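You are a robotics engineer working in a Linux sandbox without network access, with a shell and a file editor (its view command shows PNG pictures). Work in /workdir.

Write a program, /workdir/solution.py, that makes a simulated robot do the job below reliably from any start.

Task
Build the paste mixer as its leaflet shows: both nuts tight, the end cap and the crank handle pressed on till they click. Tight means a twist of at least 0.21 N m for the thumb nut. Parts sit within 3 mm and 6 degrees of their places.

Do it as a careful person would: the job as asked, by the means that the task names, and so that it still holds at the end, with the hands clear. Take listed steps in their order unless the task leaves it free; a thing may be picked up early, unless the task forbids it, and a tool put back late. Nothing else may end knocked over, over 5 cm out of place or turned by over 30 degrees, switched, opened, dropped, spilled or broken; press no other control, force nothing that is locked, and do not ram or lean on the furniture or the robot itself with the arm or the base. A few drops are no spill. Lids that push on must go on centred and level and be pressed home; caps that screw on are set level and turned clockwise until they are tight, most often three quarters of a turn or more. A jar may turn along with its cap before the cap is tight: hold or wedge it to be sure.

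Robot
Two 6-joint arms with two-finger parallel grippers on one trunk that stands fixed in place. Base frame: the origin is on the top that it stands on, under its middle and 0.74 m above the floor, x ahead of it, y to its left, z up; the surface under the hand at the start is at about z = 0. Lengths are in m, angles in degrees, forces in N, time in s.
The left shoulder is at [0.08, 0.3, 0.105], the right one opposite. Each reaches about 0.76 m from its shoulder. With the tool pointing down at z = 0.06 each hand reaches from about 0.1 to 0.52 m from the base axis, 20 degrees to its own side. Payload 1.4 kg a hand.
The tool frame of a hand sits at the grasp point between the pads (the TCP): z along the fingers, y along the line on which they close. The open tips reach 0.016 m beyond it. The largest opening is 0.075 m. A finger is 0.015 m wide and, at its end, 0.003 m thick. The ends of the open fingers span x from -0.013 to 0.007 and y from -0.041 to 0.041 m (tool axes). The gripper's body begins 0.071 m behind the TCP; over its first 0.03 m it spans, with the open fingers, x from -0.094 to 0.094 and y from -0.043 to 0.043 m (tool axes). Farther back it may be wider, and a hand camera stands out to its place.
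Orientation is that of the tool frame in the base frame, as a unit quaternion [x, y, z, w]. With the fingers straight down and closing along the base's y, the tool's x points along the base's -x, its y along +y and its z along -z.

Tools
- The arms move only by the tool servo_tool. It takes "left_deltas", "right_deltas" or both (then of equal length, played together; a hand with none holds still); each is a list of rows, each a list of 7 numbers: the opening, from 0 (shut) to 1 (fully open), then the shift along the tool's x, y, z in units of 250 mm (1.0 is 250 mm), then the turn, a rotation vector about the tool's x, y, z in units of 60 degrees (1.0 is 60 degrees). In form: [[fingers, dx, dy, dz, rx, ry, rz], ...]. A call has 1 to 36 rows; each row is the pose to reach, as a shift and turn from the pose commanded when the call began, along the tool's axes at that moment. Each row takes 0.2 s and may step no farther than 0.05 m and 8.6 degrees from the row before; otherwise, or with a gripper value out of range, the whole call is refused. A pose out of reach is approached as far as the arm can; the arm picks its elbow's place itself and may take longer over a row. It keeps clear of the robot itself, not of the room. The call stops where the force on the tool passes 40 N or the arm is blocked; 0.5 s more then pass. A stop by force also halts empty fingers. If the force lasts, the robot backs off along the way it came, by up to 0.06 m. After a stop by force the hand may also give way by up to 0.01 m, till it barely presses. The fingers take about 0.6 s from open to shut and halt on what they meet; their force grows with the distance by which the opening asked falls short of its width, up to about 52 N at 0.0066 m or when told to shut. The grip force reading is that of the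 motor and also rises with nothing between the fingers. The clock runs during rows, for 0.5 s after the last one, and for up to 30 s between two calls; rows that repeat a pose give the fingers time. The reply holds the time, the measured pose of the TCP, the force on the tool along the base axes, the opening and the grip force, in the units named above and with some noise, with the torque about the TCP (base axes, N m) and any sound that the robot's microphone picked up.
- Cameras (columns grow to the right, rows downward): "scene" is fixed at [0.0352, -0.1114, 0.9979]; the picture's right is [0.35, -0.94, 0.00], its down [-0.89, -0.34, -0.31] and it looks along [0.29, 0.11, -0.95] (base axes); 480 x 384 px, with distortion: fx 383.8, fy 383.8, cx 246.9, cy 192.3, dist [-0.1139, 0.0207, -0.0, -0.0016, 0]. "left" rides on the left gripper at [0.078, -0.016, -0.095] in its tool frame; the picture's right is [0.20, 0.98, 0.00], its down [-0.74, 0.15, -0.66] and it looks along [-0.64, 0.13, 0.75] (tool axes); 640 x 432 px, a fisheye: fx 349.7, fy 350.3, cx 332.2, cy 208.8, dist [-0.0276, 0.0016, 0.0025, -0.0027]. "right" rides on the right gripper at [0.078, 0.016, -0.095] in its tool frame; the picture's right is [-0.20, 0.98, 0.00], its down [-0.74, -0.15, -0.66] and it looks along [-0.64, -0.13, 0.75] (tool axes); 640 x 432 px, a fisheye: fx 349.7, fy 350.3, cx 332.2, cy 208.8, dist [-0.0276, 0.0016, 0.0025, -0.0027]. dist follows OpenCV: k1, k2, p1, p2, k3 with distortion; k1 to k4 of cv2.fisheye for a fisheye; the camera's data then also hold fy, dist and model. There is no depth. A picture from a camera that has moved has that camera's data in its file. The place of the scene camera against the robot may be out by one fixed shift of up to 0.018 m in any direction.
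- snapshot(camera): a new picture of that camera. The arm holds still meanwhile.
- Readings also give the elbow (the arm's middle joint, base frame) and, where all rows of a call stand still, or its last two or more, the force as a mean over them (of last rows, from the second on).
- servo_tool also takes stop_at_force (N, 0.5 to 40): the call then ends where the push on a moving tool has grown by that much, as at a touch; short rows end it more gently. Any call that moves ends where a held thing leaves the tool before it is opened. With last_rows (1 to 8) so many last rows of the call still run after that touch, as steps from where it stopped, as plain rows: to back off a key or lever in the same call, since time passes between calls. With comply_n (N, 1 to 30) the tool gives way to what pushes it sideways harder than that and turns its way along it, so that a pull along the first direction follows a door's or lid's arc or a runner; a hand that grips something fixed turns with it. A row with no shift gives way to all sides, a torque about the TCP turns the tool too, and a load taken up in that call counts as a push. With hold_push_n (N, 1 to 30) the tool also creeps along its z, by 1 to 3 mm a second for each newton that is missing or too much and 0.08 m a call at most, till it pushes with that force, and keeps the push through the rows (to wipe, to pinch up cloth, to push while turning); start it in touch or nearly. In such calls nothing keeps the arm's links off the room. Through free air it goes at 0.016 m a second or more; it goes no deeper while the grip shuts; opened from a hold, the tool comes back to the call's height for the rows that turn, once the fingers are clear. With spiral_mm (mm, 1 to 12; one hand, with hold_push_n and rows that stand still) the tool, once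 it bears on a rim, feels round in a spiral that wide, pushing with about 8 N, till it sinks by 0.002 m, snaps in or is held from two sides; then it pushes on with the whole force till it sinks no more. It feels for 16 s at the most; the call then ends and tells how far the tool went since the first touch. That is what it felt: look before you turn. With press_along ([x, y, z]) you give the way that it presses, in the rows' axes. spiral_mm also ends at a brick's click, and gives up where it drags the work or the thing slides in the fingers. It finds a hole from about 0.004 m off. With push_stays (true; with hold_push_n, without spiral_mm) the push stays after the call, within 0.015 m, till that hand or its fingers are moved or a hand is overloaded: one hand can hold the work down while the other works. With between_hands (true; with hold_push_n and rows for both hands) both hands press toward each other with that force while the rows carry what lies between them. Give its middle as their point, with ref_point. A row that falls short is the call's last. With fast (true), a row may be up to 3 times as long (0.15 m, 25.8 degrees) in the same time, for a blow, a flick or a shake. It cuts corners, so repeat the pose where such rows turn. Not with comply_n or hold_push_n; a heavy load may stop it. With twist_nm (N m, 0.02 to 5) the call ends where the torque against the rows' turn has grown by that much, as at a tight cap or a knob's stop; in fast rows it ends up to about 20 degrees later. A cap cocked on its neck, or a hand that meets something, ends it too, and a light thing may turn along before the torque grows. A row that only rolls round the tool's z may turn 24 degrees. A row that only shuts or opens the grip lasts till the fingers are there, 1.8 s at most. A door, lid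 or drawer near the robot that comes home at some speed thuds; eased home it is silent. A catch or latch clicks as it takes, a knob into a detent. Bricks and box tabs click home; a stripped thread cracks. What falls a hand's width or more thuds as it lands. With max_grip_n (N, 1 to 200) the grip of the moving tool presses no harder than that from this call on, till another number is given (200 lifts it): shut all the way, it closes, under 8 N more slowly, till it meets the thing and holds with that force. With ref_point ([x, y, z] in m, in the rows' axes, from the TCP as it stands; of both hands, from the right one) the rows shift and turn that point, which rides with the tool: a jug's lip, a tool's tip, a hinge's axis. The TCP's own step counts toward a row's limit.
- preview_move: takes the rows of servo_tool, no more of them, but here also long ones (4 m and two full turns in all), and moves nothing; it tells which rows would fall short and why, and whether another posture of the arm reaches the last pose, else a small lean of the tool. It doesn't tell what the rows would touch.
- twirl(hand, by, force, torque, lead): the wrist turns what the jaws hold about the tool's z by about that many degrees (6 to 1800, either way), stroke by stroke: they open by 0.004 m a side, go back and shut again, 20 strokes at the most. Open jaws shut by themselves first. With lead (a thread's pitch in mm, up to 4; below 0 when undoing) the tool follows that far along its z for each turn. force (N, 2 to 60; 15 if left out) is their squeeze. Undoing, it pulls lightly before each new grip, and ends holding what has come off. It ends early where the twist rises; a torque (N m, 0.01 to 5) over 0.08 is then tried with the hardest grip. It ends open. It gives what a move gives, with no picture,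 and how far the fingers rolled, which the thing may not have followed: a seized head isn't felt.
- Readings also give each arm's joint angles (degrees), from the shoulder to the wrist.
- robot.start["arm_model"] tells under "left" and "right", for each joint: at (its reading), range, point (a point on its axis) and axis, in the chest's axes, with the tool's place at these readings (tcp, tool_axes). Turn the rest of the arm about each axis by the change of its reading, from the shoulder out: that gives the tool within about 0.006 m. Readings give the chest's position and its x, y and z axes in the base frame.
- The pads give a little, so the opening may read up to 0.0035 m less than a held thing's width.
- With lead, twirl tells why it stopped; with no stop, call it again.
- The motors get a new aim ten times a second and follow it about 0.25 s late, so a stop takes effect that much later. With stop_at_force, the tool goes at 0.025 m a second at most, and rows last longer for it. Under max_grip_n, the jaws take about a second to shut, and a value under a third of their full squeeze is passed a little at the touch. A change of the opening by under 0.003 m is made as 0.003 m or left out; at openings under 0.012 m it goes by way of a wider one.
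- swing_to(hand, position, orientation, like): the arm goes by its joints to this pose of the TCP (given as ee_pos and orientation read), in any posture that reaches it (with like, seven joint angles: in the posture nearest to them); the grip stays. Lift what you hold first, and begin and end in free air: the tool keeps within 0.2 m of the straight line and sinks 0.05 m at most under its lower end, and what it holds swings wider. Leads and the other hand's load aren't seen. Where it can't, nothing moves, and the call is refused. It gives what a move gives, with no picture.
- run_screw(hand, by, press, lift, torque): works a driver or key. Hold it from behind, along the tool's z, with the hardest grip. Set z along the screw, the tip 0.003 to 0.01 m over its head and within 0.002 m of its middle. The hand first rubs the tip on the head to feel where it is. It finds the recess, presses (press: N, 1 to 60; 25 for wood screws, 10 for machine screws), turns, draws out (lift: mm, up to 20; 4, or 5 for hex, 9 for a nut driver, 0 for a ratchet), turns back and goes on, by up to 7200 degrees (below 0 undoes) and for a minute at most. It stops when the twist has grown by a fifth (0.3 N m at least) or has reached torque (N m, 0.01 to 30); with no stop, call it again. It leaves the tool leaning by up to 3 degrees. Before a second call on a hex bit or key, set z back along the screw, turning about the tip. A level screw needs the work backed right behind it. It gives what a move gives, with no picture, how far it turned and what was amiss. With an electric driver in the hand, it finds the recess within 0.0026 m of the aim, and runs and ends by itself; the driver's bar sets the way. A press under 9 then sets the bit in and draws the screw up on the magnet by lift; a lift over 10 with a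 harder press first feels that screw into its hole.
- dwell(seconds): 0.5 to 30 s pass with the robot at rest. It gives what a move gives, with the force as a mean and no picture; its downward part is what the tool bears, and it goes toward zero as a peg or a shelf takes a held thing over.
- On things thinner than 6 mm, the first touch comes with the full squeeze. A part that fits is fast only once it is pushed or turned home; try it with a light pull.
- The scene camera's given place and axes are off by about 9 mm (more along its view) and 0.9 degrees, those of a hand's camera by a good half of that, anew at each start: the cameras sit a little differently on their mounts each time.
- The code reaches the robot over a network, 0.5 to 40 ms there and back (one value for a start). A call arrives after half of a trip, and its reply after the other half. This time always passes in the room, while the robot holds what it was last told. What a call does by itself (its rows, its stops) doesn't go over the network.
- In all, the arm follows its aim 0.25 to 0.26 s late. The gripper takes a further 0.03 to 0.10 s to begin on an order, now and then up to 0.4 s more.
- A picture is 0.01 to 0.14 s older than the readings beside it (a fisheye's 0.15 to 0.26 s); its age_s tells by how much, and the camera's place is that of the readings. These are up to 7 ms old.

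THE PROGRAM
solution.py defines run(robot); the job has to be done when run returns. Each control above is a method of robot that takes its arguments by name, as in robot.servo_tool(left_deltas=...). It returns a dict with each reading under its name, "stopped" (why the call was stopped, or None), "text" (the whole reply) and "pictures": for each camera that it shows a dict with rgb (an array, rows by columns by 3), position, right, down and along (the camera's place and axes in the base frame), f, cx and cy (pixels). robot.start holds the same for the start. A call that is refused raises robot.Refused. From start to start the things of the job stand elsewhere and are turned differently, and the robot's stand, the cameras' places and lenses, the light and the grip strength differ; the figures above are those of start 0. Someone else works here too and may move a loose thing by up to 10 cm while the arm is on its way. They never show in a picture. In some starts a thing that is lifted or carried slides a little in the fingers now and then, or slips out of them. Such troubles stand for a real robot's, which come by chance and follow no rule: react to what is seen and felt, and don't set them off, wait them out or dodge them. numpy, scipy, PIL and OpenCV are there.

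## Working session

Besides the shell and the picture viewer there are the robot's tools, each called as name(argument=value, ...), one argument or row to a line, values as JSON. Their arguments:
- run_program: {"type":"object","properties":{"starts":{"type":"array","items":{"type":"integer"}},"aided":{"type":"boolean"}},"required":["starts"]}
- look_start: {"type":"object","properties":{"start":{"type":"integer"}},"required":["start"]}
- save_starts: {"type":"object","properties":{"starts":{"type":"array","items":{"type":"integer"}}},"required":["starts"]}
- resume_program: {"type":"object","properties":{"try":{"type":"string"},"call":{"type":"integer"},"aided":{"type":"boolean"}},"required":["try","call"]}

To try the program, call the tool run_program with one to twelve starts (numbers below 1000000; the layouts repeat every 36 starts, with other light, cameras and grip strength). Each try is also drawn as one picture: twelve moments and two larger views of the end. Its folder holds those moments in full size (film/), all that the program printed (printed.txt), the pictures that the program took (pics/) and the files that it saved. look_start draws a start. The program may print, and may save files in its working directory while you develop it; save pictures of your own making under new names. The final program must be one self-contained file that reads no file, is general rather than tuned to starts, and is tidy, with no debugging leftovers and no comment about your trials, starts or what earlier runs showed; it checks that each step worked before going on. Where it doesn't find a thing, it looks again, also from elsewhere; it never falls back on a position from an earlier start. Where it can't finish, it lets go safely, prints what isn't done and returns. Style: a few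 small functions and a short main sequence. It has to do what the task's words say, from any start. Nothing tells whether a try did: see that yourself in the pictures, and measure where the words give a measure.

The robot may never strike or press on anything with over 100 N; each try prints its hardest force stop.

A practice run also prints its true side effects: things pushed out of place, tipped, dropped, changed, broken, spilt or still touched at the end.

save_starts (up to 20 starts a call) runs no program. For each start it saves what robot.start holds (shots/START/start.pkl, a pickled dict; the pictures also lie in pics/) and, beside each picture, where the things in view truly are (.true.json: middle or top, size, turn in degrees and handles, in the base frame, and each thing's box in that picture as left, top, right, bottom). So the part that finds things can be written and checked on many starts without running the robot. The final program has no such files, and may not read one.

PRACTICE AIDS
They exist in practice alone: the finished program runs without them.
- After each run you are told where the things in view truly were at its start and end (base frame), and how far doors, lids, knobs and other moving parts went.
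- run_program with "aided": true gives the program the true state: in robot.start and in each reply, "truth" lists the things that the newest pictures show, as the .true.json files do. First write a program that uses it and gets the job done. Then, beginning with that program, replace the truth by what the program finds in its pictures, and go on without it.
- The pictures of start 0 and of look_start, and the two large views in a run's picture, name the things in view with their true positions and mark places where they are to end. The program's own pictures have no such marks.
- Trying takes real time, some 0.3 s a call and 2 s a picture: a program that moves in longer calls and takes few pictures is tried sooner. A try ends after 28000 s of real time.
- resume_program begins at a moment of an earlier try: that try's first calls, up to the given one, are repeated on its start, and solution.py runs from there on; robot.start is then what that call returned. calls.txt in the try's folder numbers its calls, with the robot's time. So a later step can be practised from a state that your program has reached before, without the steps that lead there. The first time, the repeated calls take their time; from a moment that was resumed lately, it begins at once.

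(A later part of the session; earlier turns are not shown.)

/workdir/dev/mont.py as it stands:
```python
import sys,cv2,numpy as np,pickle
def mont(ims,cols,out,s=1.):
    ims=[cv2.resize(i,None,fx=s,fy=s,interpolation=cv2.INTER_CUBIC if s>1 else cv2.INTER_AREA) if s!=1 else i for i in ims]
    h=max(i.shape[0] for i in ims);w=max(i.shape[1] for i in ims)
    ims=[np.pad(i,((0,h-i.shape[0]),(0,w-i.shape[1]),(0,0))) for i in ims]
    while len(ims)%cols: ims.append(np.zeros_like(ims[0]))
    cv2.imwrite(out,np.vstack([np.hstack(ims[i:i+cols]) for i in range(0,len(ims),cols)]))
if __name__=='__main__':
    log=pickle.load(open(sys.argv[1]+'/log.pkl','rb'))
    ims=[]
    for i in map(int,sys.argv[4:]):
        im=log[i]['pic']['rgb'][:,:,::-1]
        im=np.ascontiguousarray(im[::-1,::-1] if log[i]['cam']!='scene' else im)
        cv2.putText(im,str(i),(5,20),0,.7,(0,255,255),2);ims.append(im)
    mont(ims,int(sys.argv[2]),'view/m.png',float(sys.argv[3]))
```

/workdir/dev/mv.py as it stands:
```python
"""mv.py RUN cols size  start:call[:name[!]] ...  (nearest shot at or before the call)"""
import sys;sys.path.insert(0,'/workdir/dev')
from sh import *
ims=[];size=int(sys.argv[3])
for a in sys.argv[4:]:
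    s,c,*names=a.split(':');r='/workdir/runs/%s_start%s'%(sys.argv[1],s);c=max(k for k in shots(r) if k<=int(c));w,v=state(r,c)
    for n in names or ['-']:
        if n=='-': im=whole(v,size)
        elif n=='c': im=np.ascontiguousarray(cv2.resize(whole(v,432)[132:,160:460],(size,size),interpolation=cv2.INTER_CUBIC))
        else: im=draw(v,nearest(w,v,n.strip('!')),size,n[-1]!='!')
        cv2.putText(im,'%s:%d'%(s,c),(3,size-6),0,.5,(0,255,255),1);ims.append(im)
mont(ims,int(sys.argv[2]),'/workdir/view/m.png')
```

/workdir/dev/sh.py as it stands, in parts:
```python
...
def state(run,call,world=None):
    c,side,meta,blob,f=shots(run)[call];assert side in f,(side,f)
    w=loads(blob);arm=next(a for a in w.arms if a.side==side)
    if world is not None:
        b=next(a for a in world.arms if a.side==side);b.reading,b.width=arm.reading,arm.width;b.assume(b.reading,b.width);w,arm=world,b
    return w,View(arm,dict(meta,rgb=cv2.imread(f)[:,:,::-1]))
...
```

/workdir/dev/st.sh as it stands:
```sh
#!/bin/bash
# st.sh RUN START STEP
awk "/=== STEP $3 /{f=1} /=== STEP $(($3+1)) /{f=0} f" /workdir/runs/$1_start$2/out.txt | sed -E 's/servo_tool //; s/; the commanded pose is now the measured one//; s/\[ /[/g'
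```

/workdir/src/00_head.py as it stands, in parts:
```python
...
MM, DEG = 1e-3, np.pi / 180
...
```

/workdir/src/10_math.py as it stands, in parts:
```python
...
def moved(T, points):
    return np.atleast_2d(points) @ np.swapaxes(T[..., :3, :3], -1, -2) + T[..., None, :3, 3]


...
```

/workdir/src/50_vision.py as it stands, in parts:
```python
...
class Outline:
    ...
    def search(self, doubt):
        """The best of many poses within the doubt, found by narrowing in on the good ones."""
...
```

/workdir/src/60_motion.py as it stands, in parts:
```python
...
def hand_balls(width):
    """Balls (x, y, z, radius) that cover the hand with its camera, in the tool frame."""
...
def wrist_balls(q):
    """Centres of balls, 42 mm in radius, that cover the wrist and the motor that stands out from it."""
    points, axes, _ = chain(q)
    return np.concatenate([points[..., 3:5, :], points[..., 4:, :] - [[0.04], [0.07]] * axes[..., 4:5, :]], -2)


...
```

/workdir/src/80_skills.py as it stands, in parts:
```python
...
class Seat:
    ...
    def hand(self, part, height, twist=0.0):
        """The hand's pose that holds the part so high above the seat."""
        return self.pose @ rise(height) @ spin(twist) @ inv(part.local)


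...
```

View /workdir/view/m.png

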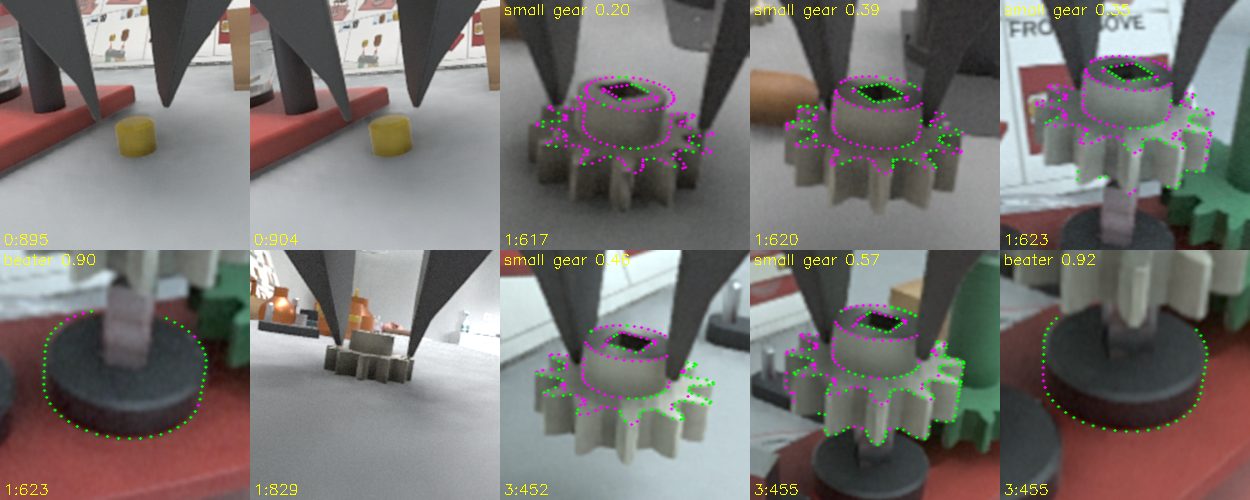

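```bash
cd /workdir && cat > dev/stat.py <<'E'
import sys,glob,re,collections,numpy as np
H=collections.defaultdict(list);F=collections.defaultdict(list)
for d in sorted(glob.glob('/workdir/runs/%s_start*'%sys.argv[1])):
    s=d.split('start')[1];name=None;prev=''
    for l in open(d+'/out.txt'):
        m=re.search(r'STEP \d+ (.*) t \d',l)
        if m:name=m[1]
        m=re.search(r'held (\d\.\d+) (\[.*?\])',l)
        if m:
            H[name].append(float(m[1]))
            if 'jolt' in prev or float(m[1])<.3: print(s,prev.strip() if 'jolt' in prev else name,l.strip()[:120])
        m=re.search(r'FITTED \D+ (\d\.\d+) \[(.*?)\]',l)
        if m:F[name].append([float(m[1])]+[float(x) for x in m[2].split()])
        prev=l
for k in H:
    f=np.array(F[k] or [[0]*7]);print('%-13s held'%k,np.percentile(H[k],[0,10,50]).round(2),'fitted',np.percentile(f[:,0],[0,20,50]).round(2),'xy max %.1f'%np.hypot(f[:,1],f[:,2]).max(),'z',f[:,3].min(),f[:,3].max(),'tilt %.1f'%np.hypot(f[:,4],f[:,5]).max())
E
python3 dev/stat.py 023; for s in 0 3 6 7; do dev/st.sh 023 $s 2 | grep -v -E "rub|STEP" | cut -c1-130; done; python3 - <<'E'
import pickle,numpy as np
np.set_printoptions(precision=1,suppress=True,linewidth=200)
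for p in pickle.load(open('/workdir/runs/023_start0/plays.pkl','rb')):
    if 890<=p[0]<=903 and p[0]%2==0:print(p[0],np.degrees(p[3]),np.degrees(p[2]-p[3]),p[4][:3])
E
```

```text
0 [484] jolt short sleeve 0.59 -> 0.82 [484] held 0.82 [ 2.1 -0.1 -2.6 -0.3 -1. -0.2] w 18.9 | err [-2.8 0.8 3.1] tilt 1/0
0 [767] jolt nut 0.92 -> 0.92 [767] held 0.92 [ 0.5 -0.1 -0.5 0. 0.4 -0. ] w 28.8 | err [0.4 1. 1. ] tilt 1/1
0 [984] jolt handle 1.00 -> 1.00 [984] held 1.00 [ 1.6 -0.2 -0.9 0.3 4. -1.1] w 20.9 | -
1 [202] jolt bowl 0.69 -> 0.87 [202] held 0.87 [-3. 0. 1.4 -0.6 3.3 -1.5] w 4.3 | err [ 2.7 -0.1 -0. ] tilt 5/3
1 small gear [948] held 0.27 [ 0. -0. 0. 0. -0. 0.] w 18.3 | err [6. 0.4 1. ] tilt 1/1 dyaw 31
11 bowl [218] held 0.19 [ 0.2 -0. 0.1 0.1 0.1 -0.2] w 4.6 | err [-6.9 15.3 0.6] tilt 1/4
11 bowl [224] held 0.19 [-0. -0. 0. -0. -0. -0.] w 4.5 | err [-0.2 7.2 0.7] tilt 0/4
2 bowl [210] held 0.27 [ 0.1 -0. 0.1 0.1 0. -0.1] w 4.3 | err [ 0.2 -7.6 1.9] tilt 1/3
3 [316] jolt beater 0.41 -> 0.94 [316] held 0.94 [-5.8 0.1 2.5 -0.7 -4.5 -1. ] w 7.0 | err [2.6 0.8 3.3] tilt 87/83 dyaw 15
3 [371] jolt beater 0.72 -> 0.83 [371] held 0.83 [ -7.9 -0. -2.9 -0.3 -17.3 -0.5] w 7.0 | err [-3.8 -4.5 11.7] tilt 100/82 dyaw 5
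3 [389] jolt beater 0.97 -> 0.97 [389] held 0.97 [-4. 0. 1.5 -0.1 1. -0.2] w 9.7 | err [-2.5 2.3 1.2] tilt 81/81 dyaw 10
6 bowl [224] held 0.25 [ 0. -0. -0. -0. -0. -0.] w 4.2 | err [-0.2 -8.4 2.1] tilt 0/3
6 bowl [240] held 0.23 [ 0. -0. -0. 0. -0. -0.] w 4.2 | err [ 0. -7. 2.7] tilt 1/3
6 [326] jolt beater 0.94 -> 0.94 [326] held 0.94 [-3.8 -0.2 2.7 0.6 -0.8 0.6] w 7.0 | err [-3.5 3.6 1.6] tilt 83/82 dyaw -3
7 [1597] jolt cover 0.22 -> 0.65 [1597] held 0.65 [ 2.9 -0. 5.1 -0.2 -1.4 0.1] w 43.2 | err [-0.4 0.2 1.7] tilt 1/1 dyaw -0
8 [223] jolt bowl 0.76 -> 0.84 [223] held 0.84 [-5.6 -0.1 0.8 2. 6.6 2.7] w 4.8 | err [-3. -6.5 -1. ] tilt 7/3
9 [365] jolt beater 0.76 -> 0.90 [365] held 0.90 [-3.8 -0. 1.4 -0.8 1.1 -1. ] w 7.0 | err [ 3.4 -0.8 -0.7] tilt 81/83 dyaw 4
long sleeve   held [0.76 0.8  0.86] fitted [0.   0.63 0.74] xy max 2.7 z -0.8 1.5 tilt 1.4
bowl          held [0.19 0.24 0.52] fitted [0.24 0.35 0.41] xy max 5.1 z -1.0 3.0 tilt 4.2
deck          held [0.86 0.89 0.94] fitted [0.86 0.92 0.94] xy max 1.9 z 1.2 5.8 tilt 0.8
bush          held [0.49 0.57 0.68] fitted [0.19 0.25 0.32] xy max 2.1 z -0.6 1.1 tilt 0.8
beater        held [0.45 0.71 0.89] fitted [0.86 0.88 0.92] xy max 4.0 z -0.7 2.1 tilt 1.7
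drive gear    held [0.76 0.81 0.83] fitted [0.81 0.82 0.84] xy max 2.4 z -0.7 -0.0 tilt 0.7
small gear    held [0.27 0.42 0.56] fitted [0.69 0.76 0.77] xy max 2.6 z -0.5 1.1 tilt 0.8
short sleeve  held [0.59 0.65 0.76] fitted [0.51 0.82 0.88] xy max 2.6 z 0.8 3.3 tilt 0.7
cover         held [0.62 0.65 0.78] fitted [0.78 0.8  0.84] xy max 2.2 z 0.6 1.5 tilt 0.7
nut           held [0.5  0.66 0.94] fitted [0.78 0.79 0.84] xy max 1.5 z 0.2 8.5 tilt 1.5
crank         held [0.63 0.75 0.9 ] fitted [0.49 0.68 0.97] xy max 3.6 z -1.6 -0.8 tilt 3.6
cap           held [0.75 0.89 1.  ] fitted [1. 1. 1.] xy max 2.4 z 1.4 3.1 tilt 1.1
handle        held [0.67 0.69 0.78] fitted [0.66 0.76 0.96] xy max 4.0 z -0.8 2.3 tilt 4.3
[189] plan bowl left cost 0.3 2 tilt 14
[198] gripped bowl width 4.8 off [-0.6 0.4 -1.3] | err [-1.7 -3.2 0. ] tilt 1/3
[200] held 0.63 [-1.6 0.3 -0.2 1.1 0.2 6. ] w 4.8 | err [-4. 1.3 0.6] tilt 2/3
[203] held 0.63 [-0. -0. 0.1 0.2 -0.1 0. ] w 4.8 | err [-0.5 2. -0. ] tilt 1/1
[208] held 0.62 [-0. -0.1 0. 0.1 -0. 0. ] w 4.8 | err [-0.1 1.4 0.1] tilt 0/1
[213] sunk [0.8 5. 0.7] twist 0 [-0.9, 2.3, 2.6] | err [-0.1 1.6 -0.3] tilt 1/1
[216] FITTED bowl 0.40 [0.8 5. 1. 1.1 0. -0.2] | err [-0.1 1.6 1. ] tilt 1/0
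[195] plan bowl right cost 0.4 2 tilt 17
[206] gripped bowl width 3.5 off [-0.5 0.3 -1.8] | err [-2.7 -5.6 1.5] tilt 0/3
[208] held 0.68 [-1. 0.6 -0.1 1.7 0.2 3.7] w 3.5 | err [-4.5 -2.8 1.2] tilt 3/4
[211] held 0.42 [-0.1 -0. 0. 0. -0. -0. ] w 3.5 | err [-2.3 -0.3 -1.5] tilt 1/2
[217] held 0.46 [0. 0. -0. 0. -0. 0.] w 3.5 | err [-3.2 -0.9 -0.9] tilt 0/2
[226] sunk [-0.2 0. -0.2] twist 0 [-0.1, -0.2, -0.6] | err [-2.9 -0.3 -1.2] tilt 0/2
[229] FITTED bowl 0.55 [1.1 -2.2 0.1 1.8 -1.1 0. ] | err [-1.3 1.3 0.1] tilt 2/0
[204] plan bowl left cost 0.4 2 tilt 14
[213] gripped bowl width 4.2 off [0.3 0.6 -0.5] | err [1.4 -7.5 1.4] tilt 1/3
[215] held 0.45 [-0. -0. -0. 0. 0. 0.] w 4.2 | err [2.6 -8.4 2.2] tilt 1/3
[218] held 0.40 [0.1 -0. -0.1 0. -0. -0.1] w 4.2 | err [0.2 -7.6 1.8] tilt 1/3
[224] held 0.25 [0. -0. -0. -0. -0. -0.] w 4.2 | err [-0.2 -8.4 2.1] tilt 0/3
[228] sunk [-1.4 -3. 2.7] twist 0 [2.3, 0.0, 1.7] | err [-0.3 -6.4 1.7] tilt 1/3
[240] held 0.23 [0. -0. -0. 0. -0. -0.] w 4.2 | err [0. -7. 2.7] tilt 1/3
[248] sunk [-1.2 -1.4 2.9] twist -0 [4.8, 0.0, 2.4] | err [0.6 -6.6 1.9] tilt 0/3
[251] FITTED bowl 0.37 [-2.2 -0.6 3. -0.2 0.2 0. ] | err [1.4 -5.1 3. ] tilt 0/0
[198] plan bowl right cost 0.3 2 tilt 17
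[210] gripped bowl width 4.1 off [-1.7 0.7 -3.2] | err [-0.3 -3.2 -1.3] tilt 0/3
[212] held 0.45 [0. 0. -0. -0. -0. 0.] w 4.1 | err [-1. -4.6 0.2] tilt 1/3
[215] held 0.47 [-0. 0. -0. -0. -0. 0.] w 4.1 | err [1.7 -5.3 -1.4] tilt 1/3
[222] held 0.56 [-1.2 0.4 0. 2. 0.9 4.3] w 4.1 | err [-2.4 -0.8 -0.9] tilt 2/3
[230] sunk [0.8 0.9 -0.5] twist 0 [0.9, 0.7, 1.2] | err [-1.6 -0.5 -0.5] tilt 1/1
[233] FITTED bowl 0.31 [0.8 0.7 -1. 0.4 -0.4 -0.1] | err [-1.5 -0.4 -1. ] tilt 1/0
890 [ 25.  -39.6 112.   83.4  -0.1   0.5] [-0.  -0.4 -0.   0.6  0.1 -0.5] [ 1.2 -0.1  0.4]
892 [ 42.3   2.6 125.2  12.7  -3.    0.6] [ 0.   0.2 -0.1  0.3 -0.1  0.1] [0.  0.1 1.1]
894 [ 42.5   5.2 128.1   7.3  -3.    0.6] [-0.  -0.   0.4  0.1 -0.1  0.1] [-1.2 -1.   1. ]
896 [ 42.4   5.2 129.2   4.8  -3.5   0.8] [ 0.1  1.2  0.5  0.   0.4 -0.2] [-4.5 -4.7  4. ]
898 [ 42.2   5.3 129.7   3.7  -4.    0.5] [ 0.3  2.4  0.3  1.4  1.3 -0. ] [-4.2 -6.5  8.5]
900 [ 42.3   5.3 129.3   4.5  -3.8   0.6] [ 0.5  2.7  0.7  1.4  1.9 -0. ] [-5.5 -8.3 10.6]
902 [ 42.4   5.3 129.6   4.   -3.5   0.7] [ 0.5  2.7  0.7  2.4  1.9 -0.1] [-5.6 -8.2  8.2]
```

```bash
cd /workdir && python3 - <<'E'
import sys;sys.path.insert(0,'dev')
from sh import *
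w,v=state('runs/023_start0',904);arm=v.arm;H=inv(arm.hand.pose)
B=hand_balls(arm.width);wb=moved(H@arm.foot.pose,wrist_balls(arm.reading));B=np.vstack([B,np.c_[wb,[.042]*4]])
for b in w.bodies:
    if b.known and b.name not in('hand','finger'):
        p=moved(H@b.pose,np.vstack([s.points for s in b.solids]));d=norm(p[:,None]-B[:,:3],axis=2)-B[:,3]
        i,j=np.unravel_index(d.argmin(),d.shape)
        if d.min()<.025:print(b.name,'gap %.1f'%(d.min()/MM),p[i]/MM,B[j]/MM)
for s,c in ((0,200),(3,208),(7,222),(8,223),(1,202)):
    w,v=state('runs/023_start%d'%s,c);print(s,moved(v.arm.load.local,np.array([0,0,.036]))/MM)
E
dev/st.sh 023 3 3 | cut -c1-120 | tail -3; grep -h -B1 "FITTED deck" runs/023*/out.txt | cut -c1-110 | grep -B1 -E " [3-5]\.[0-9] +-?0\.[0-9]? +-?0" | head;  python3 dev/mv.py 023 5 250 3:313:beater! 3:316:beater!:beater 3:319:beater 3:324:beater 6:323:beater! 6:326:beater! 6:329:beater 0:484:short! 7:1597:cover!
```

```text
base gap 18.3 [-96.96  41.06 -47.04] [-78.  33. -84.  24.]
deck gap 18.3 [-49.5   43.22 -19.09] [-41.94  23.83 -35.     7.91]
cover gap 14.1 [-73.6   42.72 -43.98] [-58.16  28.06 -58.    11.37]
long sleeve gap 24.5 [-54.08  36.69  -6.42] [-35.35  21.49 -25.     5.93]
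crank gap 7.6 [-99.74  39.49 -61.99] [-78.  33. -84.  24.]
short sleeve gap 21.4 [-77.41  38.92 -33.81] [-58.16  28.06 -58.    11.37]
nut gap 10.5 [-86.79  38.18 -51.01] [-78.  33. -84.  24.]
cap gap 5.9 [ 9.24 -9.26 16.15] [  6.3  -15.8   14.5    1.43]
0 [[ 2.62 52.05 22.56]]
3 [[ 4.63 51.85 23.67]]
7 [[ 5.73 51.82 25.13]]
8 [[ 2.12 52.07 20.78]]
1 [[  4.93 -51.85  22.23]]
[258] held 0.87 [-0. -0. 0. -0.1 -0.1 0.1] w 53.5 | err [-1. -1.4 1.5] tilt 0/0 dyaw -0
[267] sunk [-0.3 -0.5 0.8] twist 0 [2.1, -0.3, 2.2] | err [-1.3 -0.5 0.8] tilt 0/0 dyaw -0
[270] FITTED deck 0.97 [-0.6 -0.1 1.3 0.2 -0.2 0. ] | err [-1.6 -0.1 1.3] tilt 0/0 dyaw 0
[256] jolt deck 0.91 -> 0.91
[256] FITTED deck 0.91 [-0.9 -1.7 5.8 0.3 -0. -0.1] | err [-0.9 -0.8 5.8] tilt 0/0 dyaw -0
```

View /workdir/view/m.png

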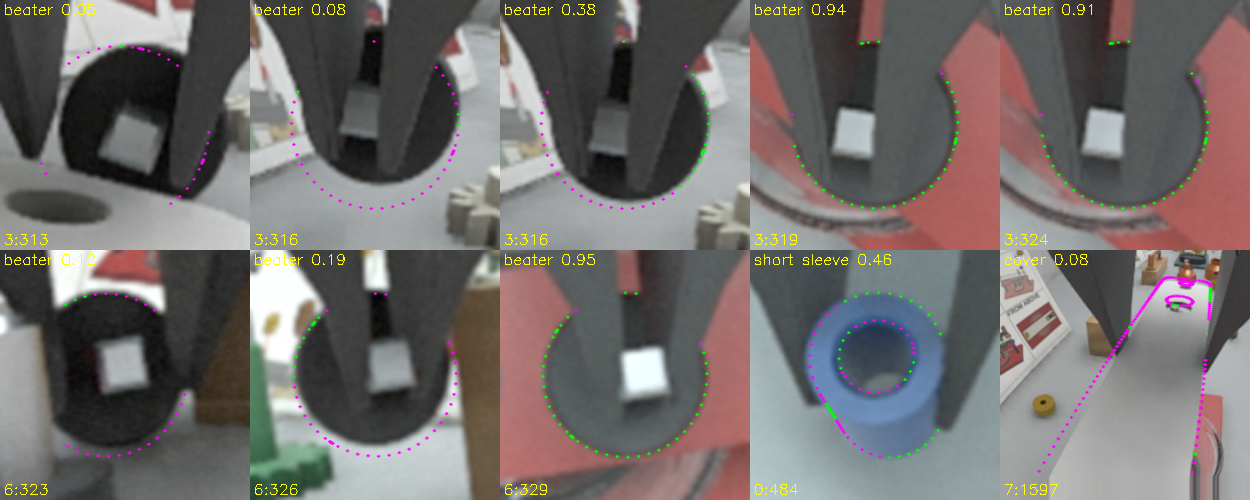

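```bash
cd /workdir && ls && wc -l src/*.py && cat src/00_head.py src/10_math.py src/20_kin.py src/30_shapes.py
```

```text
dev
pics
runs
shots
solution.py
src
start0
view
   18 src/00_head.py
   58 src/10_math.py
   63 src/20_kin.py
  110 src/30_shapes.py
   65 src/35_kit.py
  172 src/40_belief.py
  182 src/50_vision.py
  125 src/55_find.py
  174 src/60_motion.py
  143 src/65_plan.py
  128 src/70_look.py
  264 src/80_skills.py
   81 src/90_main.py
 1583 total
"""Builds the paste mixer as its leaflet shows.

The hand cameras match outlines of the parts to their pictures. One Kalman filter keeps the poses of all parts
and the errors of both arms. Each part is found, gripped, lined up by sight, eased home by feel and checked.
"""
import cv2
import numpy as np
from numpy.linalg import inv, norm
from scipy.ndimage import gaussian_filter1d
from scipy.spatial.transform import Rotation

MM, DEG = 1e-3, np.pi / 180
UP = np.array([0.0, 0.0, 1.0])
RANDOM = np.random.default_rng(0)


class Setback(Exception):
    """A step did not work out and has to be tried afresh."""
# ---------------------------------------------------------------- poses

def turn(axis, angle):
    """Rotation matrices about the x, y or z axis (0, 1, 2)."""
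    out = np.zeros(np.shape(angle) + (3, 3))
    i, j = (axis + 1) % 3, (axis + 2) % 3
    out[..., axis, axis] = 1
    out[..., i, i] = out[..., j, j] = np.cos(angle)
    out[..., j, i], out[..., i, j] = np.sin(angle), -np.sin(angle)
    return out


def pose(place=(0, 0, 0), axes=np.eye(3)):
    out = np.zeros(np.broadcast_shapes(np.shape(place)[:-1], axes.shape[:-2]) + (4, 4))
    out[..., :3, :3], out[..., :3, 3], out[..., 3, 3] = axes, place, 1
    return out


def spin(angle, axis=2):
    return pose(axes=turn(axis, angle))


def rise(height):
    return pose(np.multiply.outer(height, UP))


def from_twist(twist):
    return pose(twist[..., :3], Rotation.from_rotvec(twist[..., 3:]).as_matrix())


def to_twist(T):
    return np.concatenate([T[..., :3, 3], Rotation.from_matrix(T[..., :3, :3]).as_rotvec()], -1)


def adjoint(T):
    R = T[:3, :3]
    return np.block([[R, np.cross(T[:3, 3], R.T).T], [0 * R, R]])


def moved(T, points):
    return np.atleast_2d(points) @ np.swapaxes(T[..., :3, :3], -1, -2) + T[..., None, :3, 3]


def unit(v):
    return v / (norm(v, axis=-1, keepdims=True) + 1e-12)


def heading(v):
    return np.arctan2(v[..., 1], v[..., 0])


def wrapped(angle, period):
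    return (angle + period / 2) % period - period / 2


def spread(mm, degrees):
    """Standard deviations of a pose along and about its three axes."""
    return np.r_[np.ones(3) * mm * MM, np.ones(3) * degrees * DEG]
# ---------------------------------------------------------------- arm kinematics, from the arm's first joint

HIP, UPPER, FORE, NECK, CROOK = 0.02, 0.264, 0.25224, 0.074, 13.76 * DEG
HAND, PAD = np.array([[44, 0, 166.3], [2, 0, 11]]) * MM
STIFFNESS = np.array([100, 100, 100, 10, 10, 10])
LOW, HIGH = np.radians([[-135, -80, 25, -88, -88, -118], [135, 115, 172, 88, 88, 118]])
MOUNT = {"left": from_twist(np.array([0.0787, -0.0167, -0.0953, -0.5992, -0.488, 1.3038])),
         "right": from_twist(np.array([0.078, 0.0162, -0.0955, -0.5147, -0.6326, 1.69]))}


def chain(q):
    """A point on each joint's axis, each axis, and the tool pose."""
    yaw = turn(2, q[..., 0])
    lean = np.cumsum(q[..., 1:4], -1) - [0, CROOK, 0]
    points = [0 * yaw[..., 0], HIP * yaw[..., 0]]
    for k, length in enumerate((UPPER, FORE, NECK)):
        link = yaw @ turn(1, lean[..., k])
        points.append(points[-1] + length * link[..., 2])
    tool = link @ turn(0, q[..., 4]) @ turn(2, q[..., 5])
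    axes = [yaw[..., 2]] + 3 * [yaw[..., 1]] + [link[..., 0], tool[..., 2]]
    return np.stack(points + points[-1:], -2), np.stack(axes, -2), pose(points[-1] + tool @ HAND, tool)


def forward(q):
    return chain(q)[2]


def inverse(T):
    wrist = T[..., :3, 3] - T[..., :3, :3] @ HAND
    R = turn(2, -heading(wrist)) @ T[..., :3, :3]
    lean = np.arctan2(R[..., 0, 2], R[..., 2, 2]) % (2 * np.pi)
    out = norm(wrist[..., :2], axis=-1) - HIP - NECK * np.sin(lean)
    up = wrist[..., 2] - NECK * np.cos(lean)
    bend = np.arccos(np.clip((out**2 + up**2 - UPPER**2 - FORE**2) / (2 * UPPER * FORE), -1, 1))
    shoulder = np.arctan2(out, up) - np.arctan2(FORE * np.sin(bend), UPPER + FORE * np.cos(bend))
    return np.stack([heading(wrist), shoulder, bend + CROOK, lean - shoulder - bend - CROOK,
                     -np.arcsin(np.clip(R[..., 1, 2], -1, 1)), np.arctan2(R[..., 1, 0], R[..., 1, 1])], -1)


def levers(q):
    """The lever with which the hand's weight bends each joint."""
    points, axes, tool = chain(q)
    weight = points[..., -1:, :] + 0.05 * tool[..., None, :3, 2]
    return np.cross(weight - points, axes)[..., 2]


def lead_for(q, force):
    """By how much the soft joints have to be led for the pads to exert a force."""
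    points, axes, tool = chain(q)
    return np.cross(axes, moved(tool, PAD) - points) @ force / STIFFNESS


def fold(q):
    """The gap between the hand and its own upper arm and shoulder; it errs on the safe side."""
    points, _, tool = chain(q)
    balls = np.array([[86, 0, -103, 35], [-6, 0, -84, 50], [-78, 0, -84, 45], [0, 0, 0, 25]]) * MM
    hand, upper = moved(tool, balls[:, :3]) - points[..., 1:2, :], unit(points[..., 2:3, :] - points[..., 1:2, :])
    beside = hand - upper * np.clip(np.sum(hand * upper, -1, keepdims=True), 0, UPPER)
    return (np.minimum(norm(beside, axis=-1) - 48 * MM, norm(hand, axis=-1) - 100 * MM) - balls[:, 3]).min(-1)


def slack(q):
    return np.minimum(q - LOW, HIGH - q).min(-1)
# ---------------------------------------------------------------- shapes, in mm

GREY, BLACK, SHADE, GLOSS = (110, 110, 110), (38, 38, 40), (70, 70, 66), None
WHITE, IVORY, WOOD = (165, 165, 160), (160, 155, 135), (135, 90, 50)
RED, GREEN, BLUE = (145, 45, 42), (50, 100, 62), (35, 70, 125)
BRASS, YELLOW = (155, 122, 45), (170, 140, 28)


def rounded(length, width, radius, x=0.0):
    """Outline of a rectangle with round corners."""
    count = int(np.clip(3 + 0.6 * radius, 3, 16))
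    angle = (np.arange(4 * count) + 0.5) / count * np.pi / 2
    ray = np.c_[np.cos(angle), np.sin(angle)]
    return [x, 0] + np.sign(ray) * [length / 2 - radius, width / 2 - radius] + radius * ray


def disc(diameter, x=0.0):
    return rounded(diameter, diameter, diameter / 2, x)


def box(length, width, x=0.0):
    return np.array([[1, 1], [-1, 1], [-1, -1], [1, -1]]) * [length / 2, width / 2] + [x, 0]


def cog(teeth, tooth):
    flank = np.array(tooth) + [1.5 * teeth, 0]
    tooth = np.vstack([flank * [1, -1], flank[::-1]])
    return np.vstack([tooth @ turn(2, -2 * np.pi * k / teeth)[:2, :2] for k in range(teeth)])


class Solid:
    """An outline with holes, swept through the heights z, where it may be scaled and shifted."""

    def __init__(self, paint, z, *loops, scale=1.0, shift=0.0):
        self.paint, self.z = paint, np.array(z) * MM
        self.args = (paint, z, *loops), dict(scale=scale, shift=shift)  #DEV
        self.scale, self.shift = (np.ones((2, len(z))) * scale).T, (np.ones((2, len(z))) * shift).T * MM
        loops = [loop[::-1 if k else 1] * MM for k, loop in enumerate(loops)]
        self.corner, self.cell = loops[0].min(0) - 2 * MM, max(0.25 * MM, np.ptp(loops[0], axis=0).max() / 700)
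        self.mask = np.zeros(((np.ptp(loops[0], axis=0) + 4 * MM) / self.cell).astype(int)[::-1], np.uint8)
        cv2.fillPoly(self.mask, [np.int32(np.round((loop - self.corner) / self.cell)) for loop in loops], 1)
        outer, inner = (cv2.distanceTransform(m, cv2.DIST_L2, 5) for m in (1 - self.mask, self.mask))
        self.field = (outer - inner) * self.cell
        skins = [np.dstack([loop * self.scale[:, None] + self.shift[:, None], np.outer(self.z, np.ones(len(loop)))])
                 for loop in loops]
        self.low, self.high = skins[0].min((0, 1)), skins[0].max((0, 1))
        edges = np.vstack([self.edges_of(skin) for skin in skins])
        step = np.clip(norm(self.high - self.low) / 30, 1.5 * MM, 3.5 * MM)
        counts = np.maximum(1, np.round(norm(edges[:, 1], axis=1) / step)).astype(int)
        edges = np.repeat(edges, counts, 0)
        self.points = edges[:, 0] + edges[:, 1] * np.concatenate([(np.arange(n) + 0.5) / n for n in counts])[:, None]
        self.tangents, self.faces = edges[:, 1] / np.repeat(counts, counts)[:, None], edges[:, 2:]

    @staticmethod
    def edges_of(skin):
        """Each edge of a swept loop: its start, its run and the normals of the two faces that meet there."""
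        around, upward = np.roll(skin, -1, 1) - skin, np.diff(skin, axis=0)
        wall = unit(np.cross(around[:-1], upward))
        faces = np.vstack([0 * wall[:1] - UP, wall, 0 * wall[:1] + UP])
        rings = np.stack([skin, around, faces[:-1], faces[1:]], 2)
        ribs = np.stack([skin[:-1], upward, wall, np.roll(wall, 1, 1)], 2)
        return np.vstack([rings, ribs]).reshape(-1, 4, 3)

    def outline(self, eye):
        """Points, tangents and outward normals of the silhouette."""
        sight = eye - self.points
        on = np.einsum("nij,nj->ni", self.faces, sight).prod(1) < 0
        normals = unit(np.cross(self.tangents[on], sight[on]))
        normals *= np.sign(np.sum(normals * self.faces[on].sum(1), 1, keepdims=True))
        return self.points[on], self.tangents[on], normals

    def gap(self, points):
        """Rough distance to the surface, negative inside."""
        z = points[..., 2]
        scale, shift = (np.stack([np.interp(z, self.z, v) for v in a.T], -1) for a in (self.scale, self.shift))
        cell = ((points[..., :2] - shift) / scale - self.corner) / self.cell
        near = np.clip(cell, 0, np.array(self.field.shape[::-1]) - 1)
        index = np.round(near).astype(int)
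        flat = self.field[index[..., 1], index[..., 0]] * scale.min(-1) + norm((cell - near) * scale, axis=-1) * self.cell
        tall = np.maximum(self.z[0] - z, z - self.z[-1])
        return np.where((flat > 0) & (tall > 0), np.hypot(flat, tall), np.maximum(flat, tall))

    def hit(self, eye, points):
        """Where the rays from the eye through the points first meet the solid; 1 is at the point."""
        rays = points - eye + 1e-12
        a, b = (self.low - eye) / rays, (self.high - eye) / rays
        enter, leave = np.maximum(np.minimum(a, b).max(1), 0), np.maximum(a, b).min(1)
        out, meets = np.full(len(points), np.inf), enter < leave
        if meets.any():
            along = np.linspace(enter[meets] + 1e-5, leave[meets] - 1e-5, 14, axis=1)
            out[meets] = np.where(self.gap(eye + along[..., None] * rays[meets, None]) < 0, along, np.inf).min(1)
        return out


class Glass(Solid):
    """A glass rim shows as a dark band where its wall is seen edge-on, and not at all elsewhere."""

    def outline(self, eye):
        points, tangents, normals = super().outline(eye)
        out, sight = unit(points * [1, 1, 0]), eye - points
        slope = np.sum(sight * out, 1) / sight[:, 2]
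        on = np.abs(slope - 0.05) < 0.5
        return (points + 5 * MM * np.maximum(slope, 0)[:, None] * out)[on], tangents[on], normals[on]


def lathe(paint, z, diameters, x=0.0, bore=0.0):
    """A round solid; the bore is a share of the diameter."""
    most = max(diameters)
    loops = [disc(most)] + ([disc(most * bore)] if bore else [])
    return Solid(paint, z, *loops, scale=np.array(diameters) / most, shift=[[x], [0]])
```

```bash
cd /workdir && cat src/35_kit.py src/40_belief.py
```

```text
# ---------------------------------------------------------------- the kit and the hand, in mm

POST, PIN, BEARING, THROW = 104.0, 61.0, 18.4, 43.5


def pale(paint, z, *loops):
    """Only the top of a pale solid stands out against the table."""
    return [Solid(paint, [z[1] - 0.1, z[1]], *loops), Solid(GREY, [z[0], z[1] - 0.1], *loops)]


def tube(paint, z, diameter, bore):
    dark = tuple(c // 3 for c in paint)
    return [Solid(paint, z, disc(diameter)), Solid(dark, [z[1] - 0.05, z[1] + 0.05], disc(bore))]


ENDS = disc(11.3, POST), disc(11.3, -POST)
CRANK = np.vstack([rounded(66, 22, 10, 21)[:9], rounded(66, 22, 5, 21)[6:18], rounded(66, 22, 10, 21)[27:]])
SHAPES = {
    "base": [Solid(RED, [4, 16], rounded(250, 128, 1)), Solid(BLACK, [16, 23], disc(91.6), disc(80.8))]
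    + [lathe(GLOSS, [16, 112, 113, 131], [10, 10, 8, 8], x) for x in (POST, -POST)],
    "deck": [Solid(RED, [0, 6], rounded(234, 54, 10), *ENDS, disc(24, BEARING), disc(24, -BEARING)),
             Solid(GLOSS, [6, 26], disc(8, PIN))],
    "cover": pale(WHITE, [0, 5], rounded(234, 44, 10), *ENDS, disc(19.3, PIN)),
    "stand": [Solid(WOOD, [0, 62], box(110, 38))],
    "leaflet": [Solid(WHITE, [0, 4], box(410, 10)),
                Solid(GLOSS, [0, 280], box(440, 160), scale=[[1, 1], [1, 0.3]], shift=[[0, 0], [70, 120]])],
    "bowl": [Glass(SHADE, [47.8, 48], disc(112.8), disc(106.4)), lathe(GLOSS, [0, 7, 18, 32, 46], [52, 78, 96, 108, 112])],
    "drive gear": [Solid(GREEN, [0, 10], cog(16, [(-3.2, 2), (0, 1.75), (2.5, 0.65)])), Solid(GREEN, [10, 49], disc(18)),
                   Solid(GREY, [49, 59], box(10, 10)), Solid(GLOSS, [59, 69], disc(7))],
    "long sleeve": tube(BLACK, [0, 56], 20, 11.2),
    "crank": [Solid(BLACK, [0, 10], CRANK, box(10.7, 10.7)), Solid(GLOSS, [10, 30], disc(8, THROW))],
    "short sleeve": tube(BLUE, [0, 30], 20, 11.2),
    "beater": [Solid(BLACK, [56, 64], disc(30)), Solid(BLACK, [50, 56], disc(22.6)), Solid(GLOSS, [64, 80], box(8, 8)),
               lathe(GLOSS, [0, 4, 22, 27, 50], [12, 20, 20, 5, 5])],
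    "small gear": pale(IVORY, [0, 10], cog(12, [(-3.3, 2.2), (0, 1.75), (2.5, 0.7)]))
    + pale(IVORY, [10, 19], disc(20), box(8.8, 8.8)),
    "nut": tube(BRASS, [4, 14], 29.5, 8) + [Solid(GLOSS, [0, 4], disc(16))],
    "handle": [lathe(WOOD, [0, 8, 27, 30], [14, 21.4, 22, 15])],
    "cap": [lathe(YELLOW, [0, 12.5, 14], [18, 18, 15])],
    "bush": tube(BRASS, [0, 8], 18, 9),
}
FINGER = np.array([[-66, -76, 8, 3.6, 22], [-48, -59.1, 8.2, 2.75, 19], [-30, -45.3, 8.1, 1.9, 12.6],
                   [-13, -29.8, 8, 0.9, 6.4], [2, -16.2, 7.4, 0, 5.1], [14.5, -5.1, 7.6, 0, 2.6], [15.7, -3.8, 7.3, 0, 2.2]])
PALM = [Solid(GLOSS, [-100, -66], rounded(104, 90, 10, -42)), Solid(GLOSS, [-200, -100], disc(70, -44))]


def finger(side):
    """FINGER lists, by z in the tool frame, the back and front edges, the inner face and the thickness."""
    return [Solid(paint, z, box(20, 20) + [10, 10 * side], scale=[(front - back) / 20, thick / 20], shift=[back, side * face])
            for paint, (z, back, front, face, thick) in ((BLACK, FINGER[1:].T), (GLOSS, FINGER[:2].T))]


def lying(middle, height, tilt=90):
    return pose([0, 0, height * MM], turn(1, tilt * DEG)) @ rise(-middle * MM)


FRAMEWORK = ("base", "deck", "cover")
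PAIRS = ("long sleeve", "short sleeve", "beater", "small gear", "nut")
ROUND = ("bowl", "long sleeve", "short sleeve", "beater", "nut", "handle", "cap", "bush")
TEETH = {"drive gear": 16, "small gear": 12}
SQUARES = {"drive gear": Solid(GREY, [49, 50], box(10, 10)), "small gear": Solid(SHADE, [19, 19.05], box(8.8, 8.8))}
TWIST = {"small gear": 4, "crank": 2.5}
RESTS = {name: [pose()] for name in SHAPES} | {
    "deck": [pose(), rise(12 * MM)], "cover": [pose(), rise(12 * MM)], "crank": [pose([-21 * MM, 0, 0])],
    "beater": [lying(58, 15, 83)], "handle": [lying(15, 11)]}
# ---------------------------------------------------------------- what is believed about the scene

class Frame:
    """A pose on a parent frame, whose error is a part of the filter's state."""

    def __init__(self, parent, local, sigma):
        self.world, self.parent, self.local = parent.world, parent, local
        self.index = self.world.enrol(self, sigma)

    @property
    def pose(self):
        return self.parent.pose @ self.local

    def motion(self):
        """How the filter's state moves this frame, as a twist in the base frame."""
        J = self.parent.motion()
        J[:, self.index] += adjoint(self.pose)
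        return J

    def correct(self, error):
        self.local = self.local @ from_twist(error)

    def against(self, other):
        """How the filter's state moves this frame against another, in its own axes."""
        return adjoint(inv(self.pose)) @ (self.motion() - other.motion())

    def doubt(self, other):
        H = self.against(other)
        return H @ self.world.P @ H.T

    def attach(self, parent):
        H, P = self.against(parent), self.world.P
        self.parent, self.local = parent, inv(parent.pose) @ self.pose
        P[self.index] = H @ P
        P[:, self.index] = P @ H.T

    def recast(self, T):
        """Names another pose of the same rigid thing as the frame."""
        A, P = adjoint(inv(T) @ self.pose), self.world.P
        self.local = inv(self.parent.pose) @ T
        P[self.index] = A @ P[self.index]
        P[:, self.index] = P[:, self.index] @ A.T

    def loosen(self, sigma, axes=None, keep=1.0):
        """Adds doubt, given along and about the axes of a pose (its own by default)."""
        P, A = self.world.P, np.eye(6) if axes is None else adjoint(inv(self.pose) @ axes)
        P[self.index] *= keep
        P[:, self.index] *= keep
        P[self.index, self.index] += A * sigma**2 @ A.T

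    def put(self, parent, T, sigma, axes=None):
        self.parent, self.local = parent, inv(parent.pose) @ T
        self.loosen(sigma, axes, keep=0.0)

    def tie(self, other, T, sigma, axes=None):
        """Takes in that this frame is at the pose T, which moves with the other frame."""
        axes = self.pose if axes is None else axes
        error = to_twist(inv(axes) @ T @ inv(self.pose) @ axes)
        self.world.update(adjoint(inv(axes) @ self.pose) @ self.against(other), np.diag(sigma**-2), error / sigma**2)


class Joints(Frame):
    """The arm's chain: each joint has an unknown offset and sags by an unknown amount."""

    def __init__(self, parent):
        super().__init__(parent, np.eye(4), np.r_[np.radians([0.6, 0.7, 0.9, 2, 2, 2.5]), 0, 0.04, 0.05, 0.15, 0.2, 0])
        self.errors, self.reading = np.zeros((2, 6)), np.zeros(6)

    def bend(self, q):
        return self.errors[0] + self.errors[1] * levers(q)

    def correct(self, error):
        self.errors = self.errors + error.reshape(2, 6)
        points, axes, self.local = chain(self.reading + self.bend(self.reading))
        twists = np.c_[np.cross(points, axes), axes].T
        self.twists = np.c_[twists, twists * levers(self.reading)]

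    def motion(self):
        J = self.parent.motion()
        J[:, self.index] += adjoint(self.parent.pose) @ self.twists
        return J


class Body(Frame):
    """A frame with a shape."""

    def __init__(self, parent, name, solids, known=False):
        super().__init__(parent, np.eye(4), np.zeros(6))
        self.name, self.solids, self.known, self.fitted = name, solids, known, False
        low, high = np.min([s.low for s in solids], 0), np.max([s.high for s in solids], 0)
        self.middle, self.size = (low + high) / 2, high - low
        self.world.bodies.append(self)

    @property
    def centre(self):
        return moved(self.pose, self.middle)[0]


class World:
    """The base frame, and the Kalman filter over the errors of all frames in it."""

    pose, clicks = np.eye(4), 0

    def __init__(self):
        self.world, self.P, self.frames, self.bodies, self.arms = self, np.zeros((0, 0)), [], [], []

    def enrol(self, frame, sigma):
        index = slice(len(self.P), len(self.P) + len(sigma))
        self.P = np.pad(self.P, (0, len(sigma)))
        self.P[index, index] = np.diag(sigma**2)
        self.frames.append(frame)
        return index

    def motion(self):
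        return np.zeros((6, len(self.P)))

    def update(self, H, information, pull):
        PH = self.P @ H.T
        gain = PH @ inv(np.eye(len(H)) + information @ H @ PH)
        self.P -= gain @ information @ PH.T
        self.P = (self.P + self.P.T) / 2
        for frame in self.frames:
            frame.correct(gain[frame.index] @ pull)

    def all(self, name):
        return [body for body in self.bodies if body.name == name]

    def now(self):
        """Returns to the arms' present readings after older pictures have been gone through."""
        for arm in self.arms:
            arm.assume(arm.reading, arm.width)

    def saved(self):
        return self.P.copy(), [dict(vars(frame)) for frame in self.frames]

    def restore(self, saved):
        self.P = saved[0].copy()
        for frame, state in zip(self.frames, saved[1]):
            vars(frame).update(state)


class Rig:
    """Where an arm's hand, fingers and camera truly are, given its readings."""

    WANDER = spread(0.5, 0.18)

    def __init__(self, world, side):
        self.world, self.side, self.sign = world, side, 1 if side == "left" else -1
        self.root = pose([0.06, 0.3 * self.sign, 0.105])
        self.foot = Frame(world, self.root, spread([8, 3, 2.5], [0.25, 0.9, 0.1]))
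        self.joints = Joints(self.foot)
        self.hand = Body(self.joints, "hand", PALM, known=True)
        self.hand.loosen(self.WANDER)
        self.camera = Frame(self.hand, MOUNT[side], spread([3, 3.5, 5], 0.4))
        self.fingers = [Body(self.hand, "finger", finger(side), known=True) for side in (1, -1)]
        world.arms.append(self)

    def assume(self, reading, width):
        keep = np.exp(-norm(reading - self.joints.reading) / (60 * DEG))
        self.joints.reading = reading
        self.joints.correct(np.zeros(12))
        self.hand.local = from_twist(keep * to_twist(self.hand.local))
        self.hand.loosen(self.WANDER * np.sqrt(1 - keep**2), keep=keep)
        for body, side in zip(self.fingers, (1, -1)):
            body.local = pose([0, side * width / 2, 0])

    def pose_at(self, q):
        return self.foot.pose @ forward(q + self.joints.bend(q)) @ self.hand.local

    def reading_for(self, T):
        q = inverse(inv(self.foot.pose) @ T @ inv(self.hand.local))
        return q - self.joints.bend(q - self.joints.errors[0])
```

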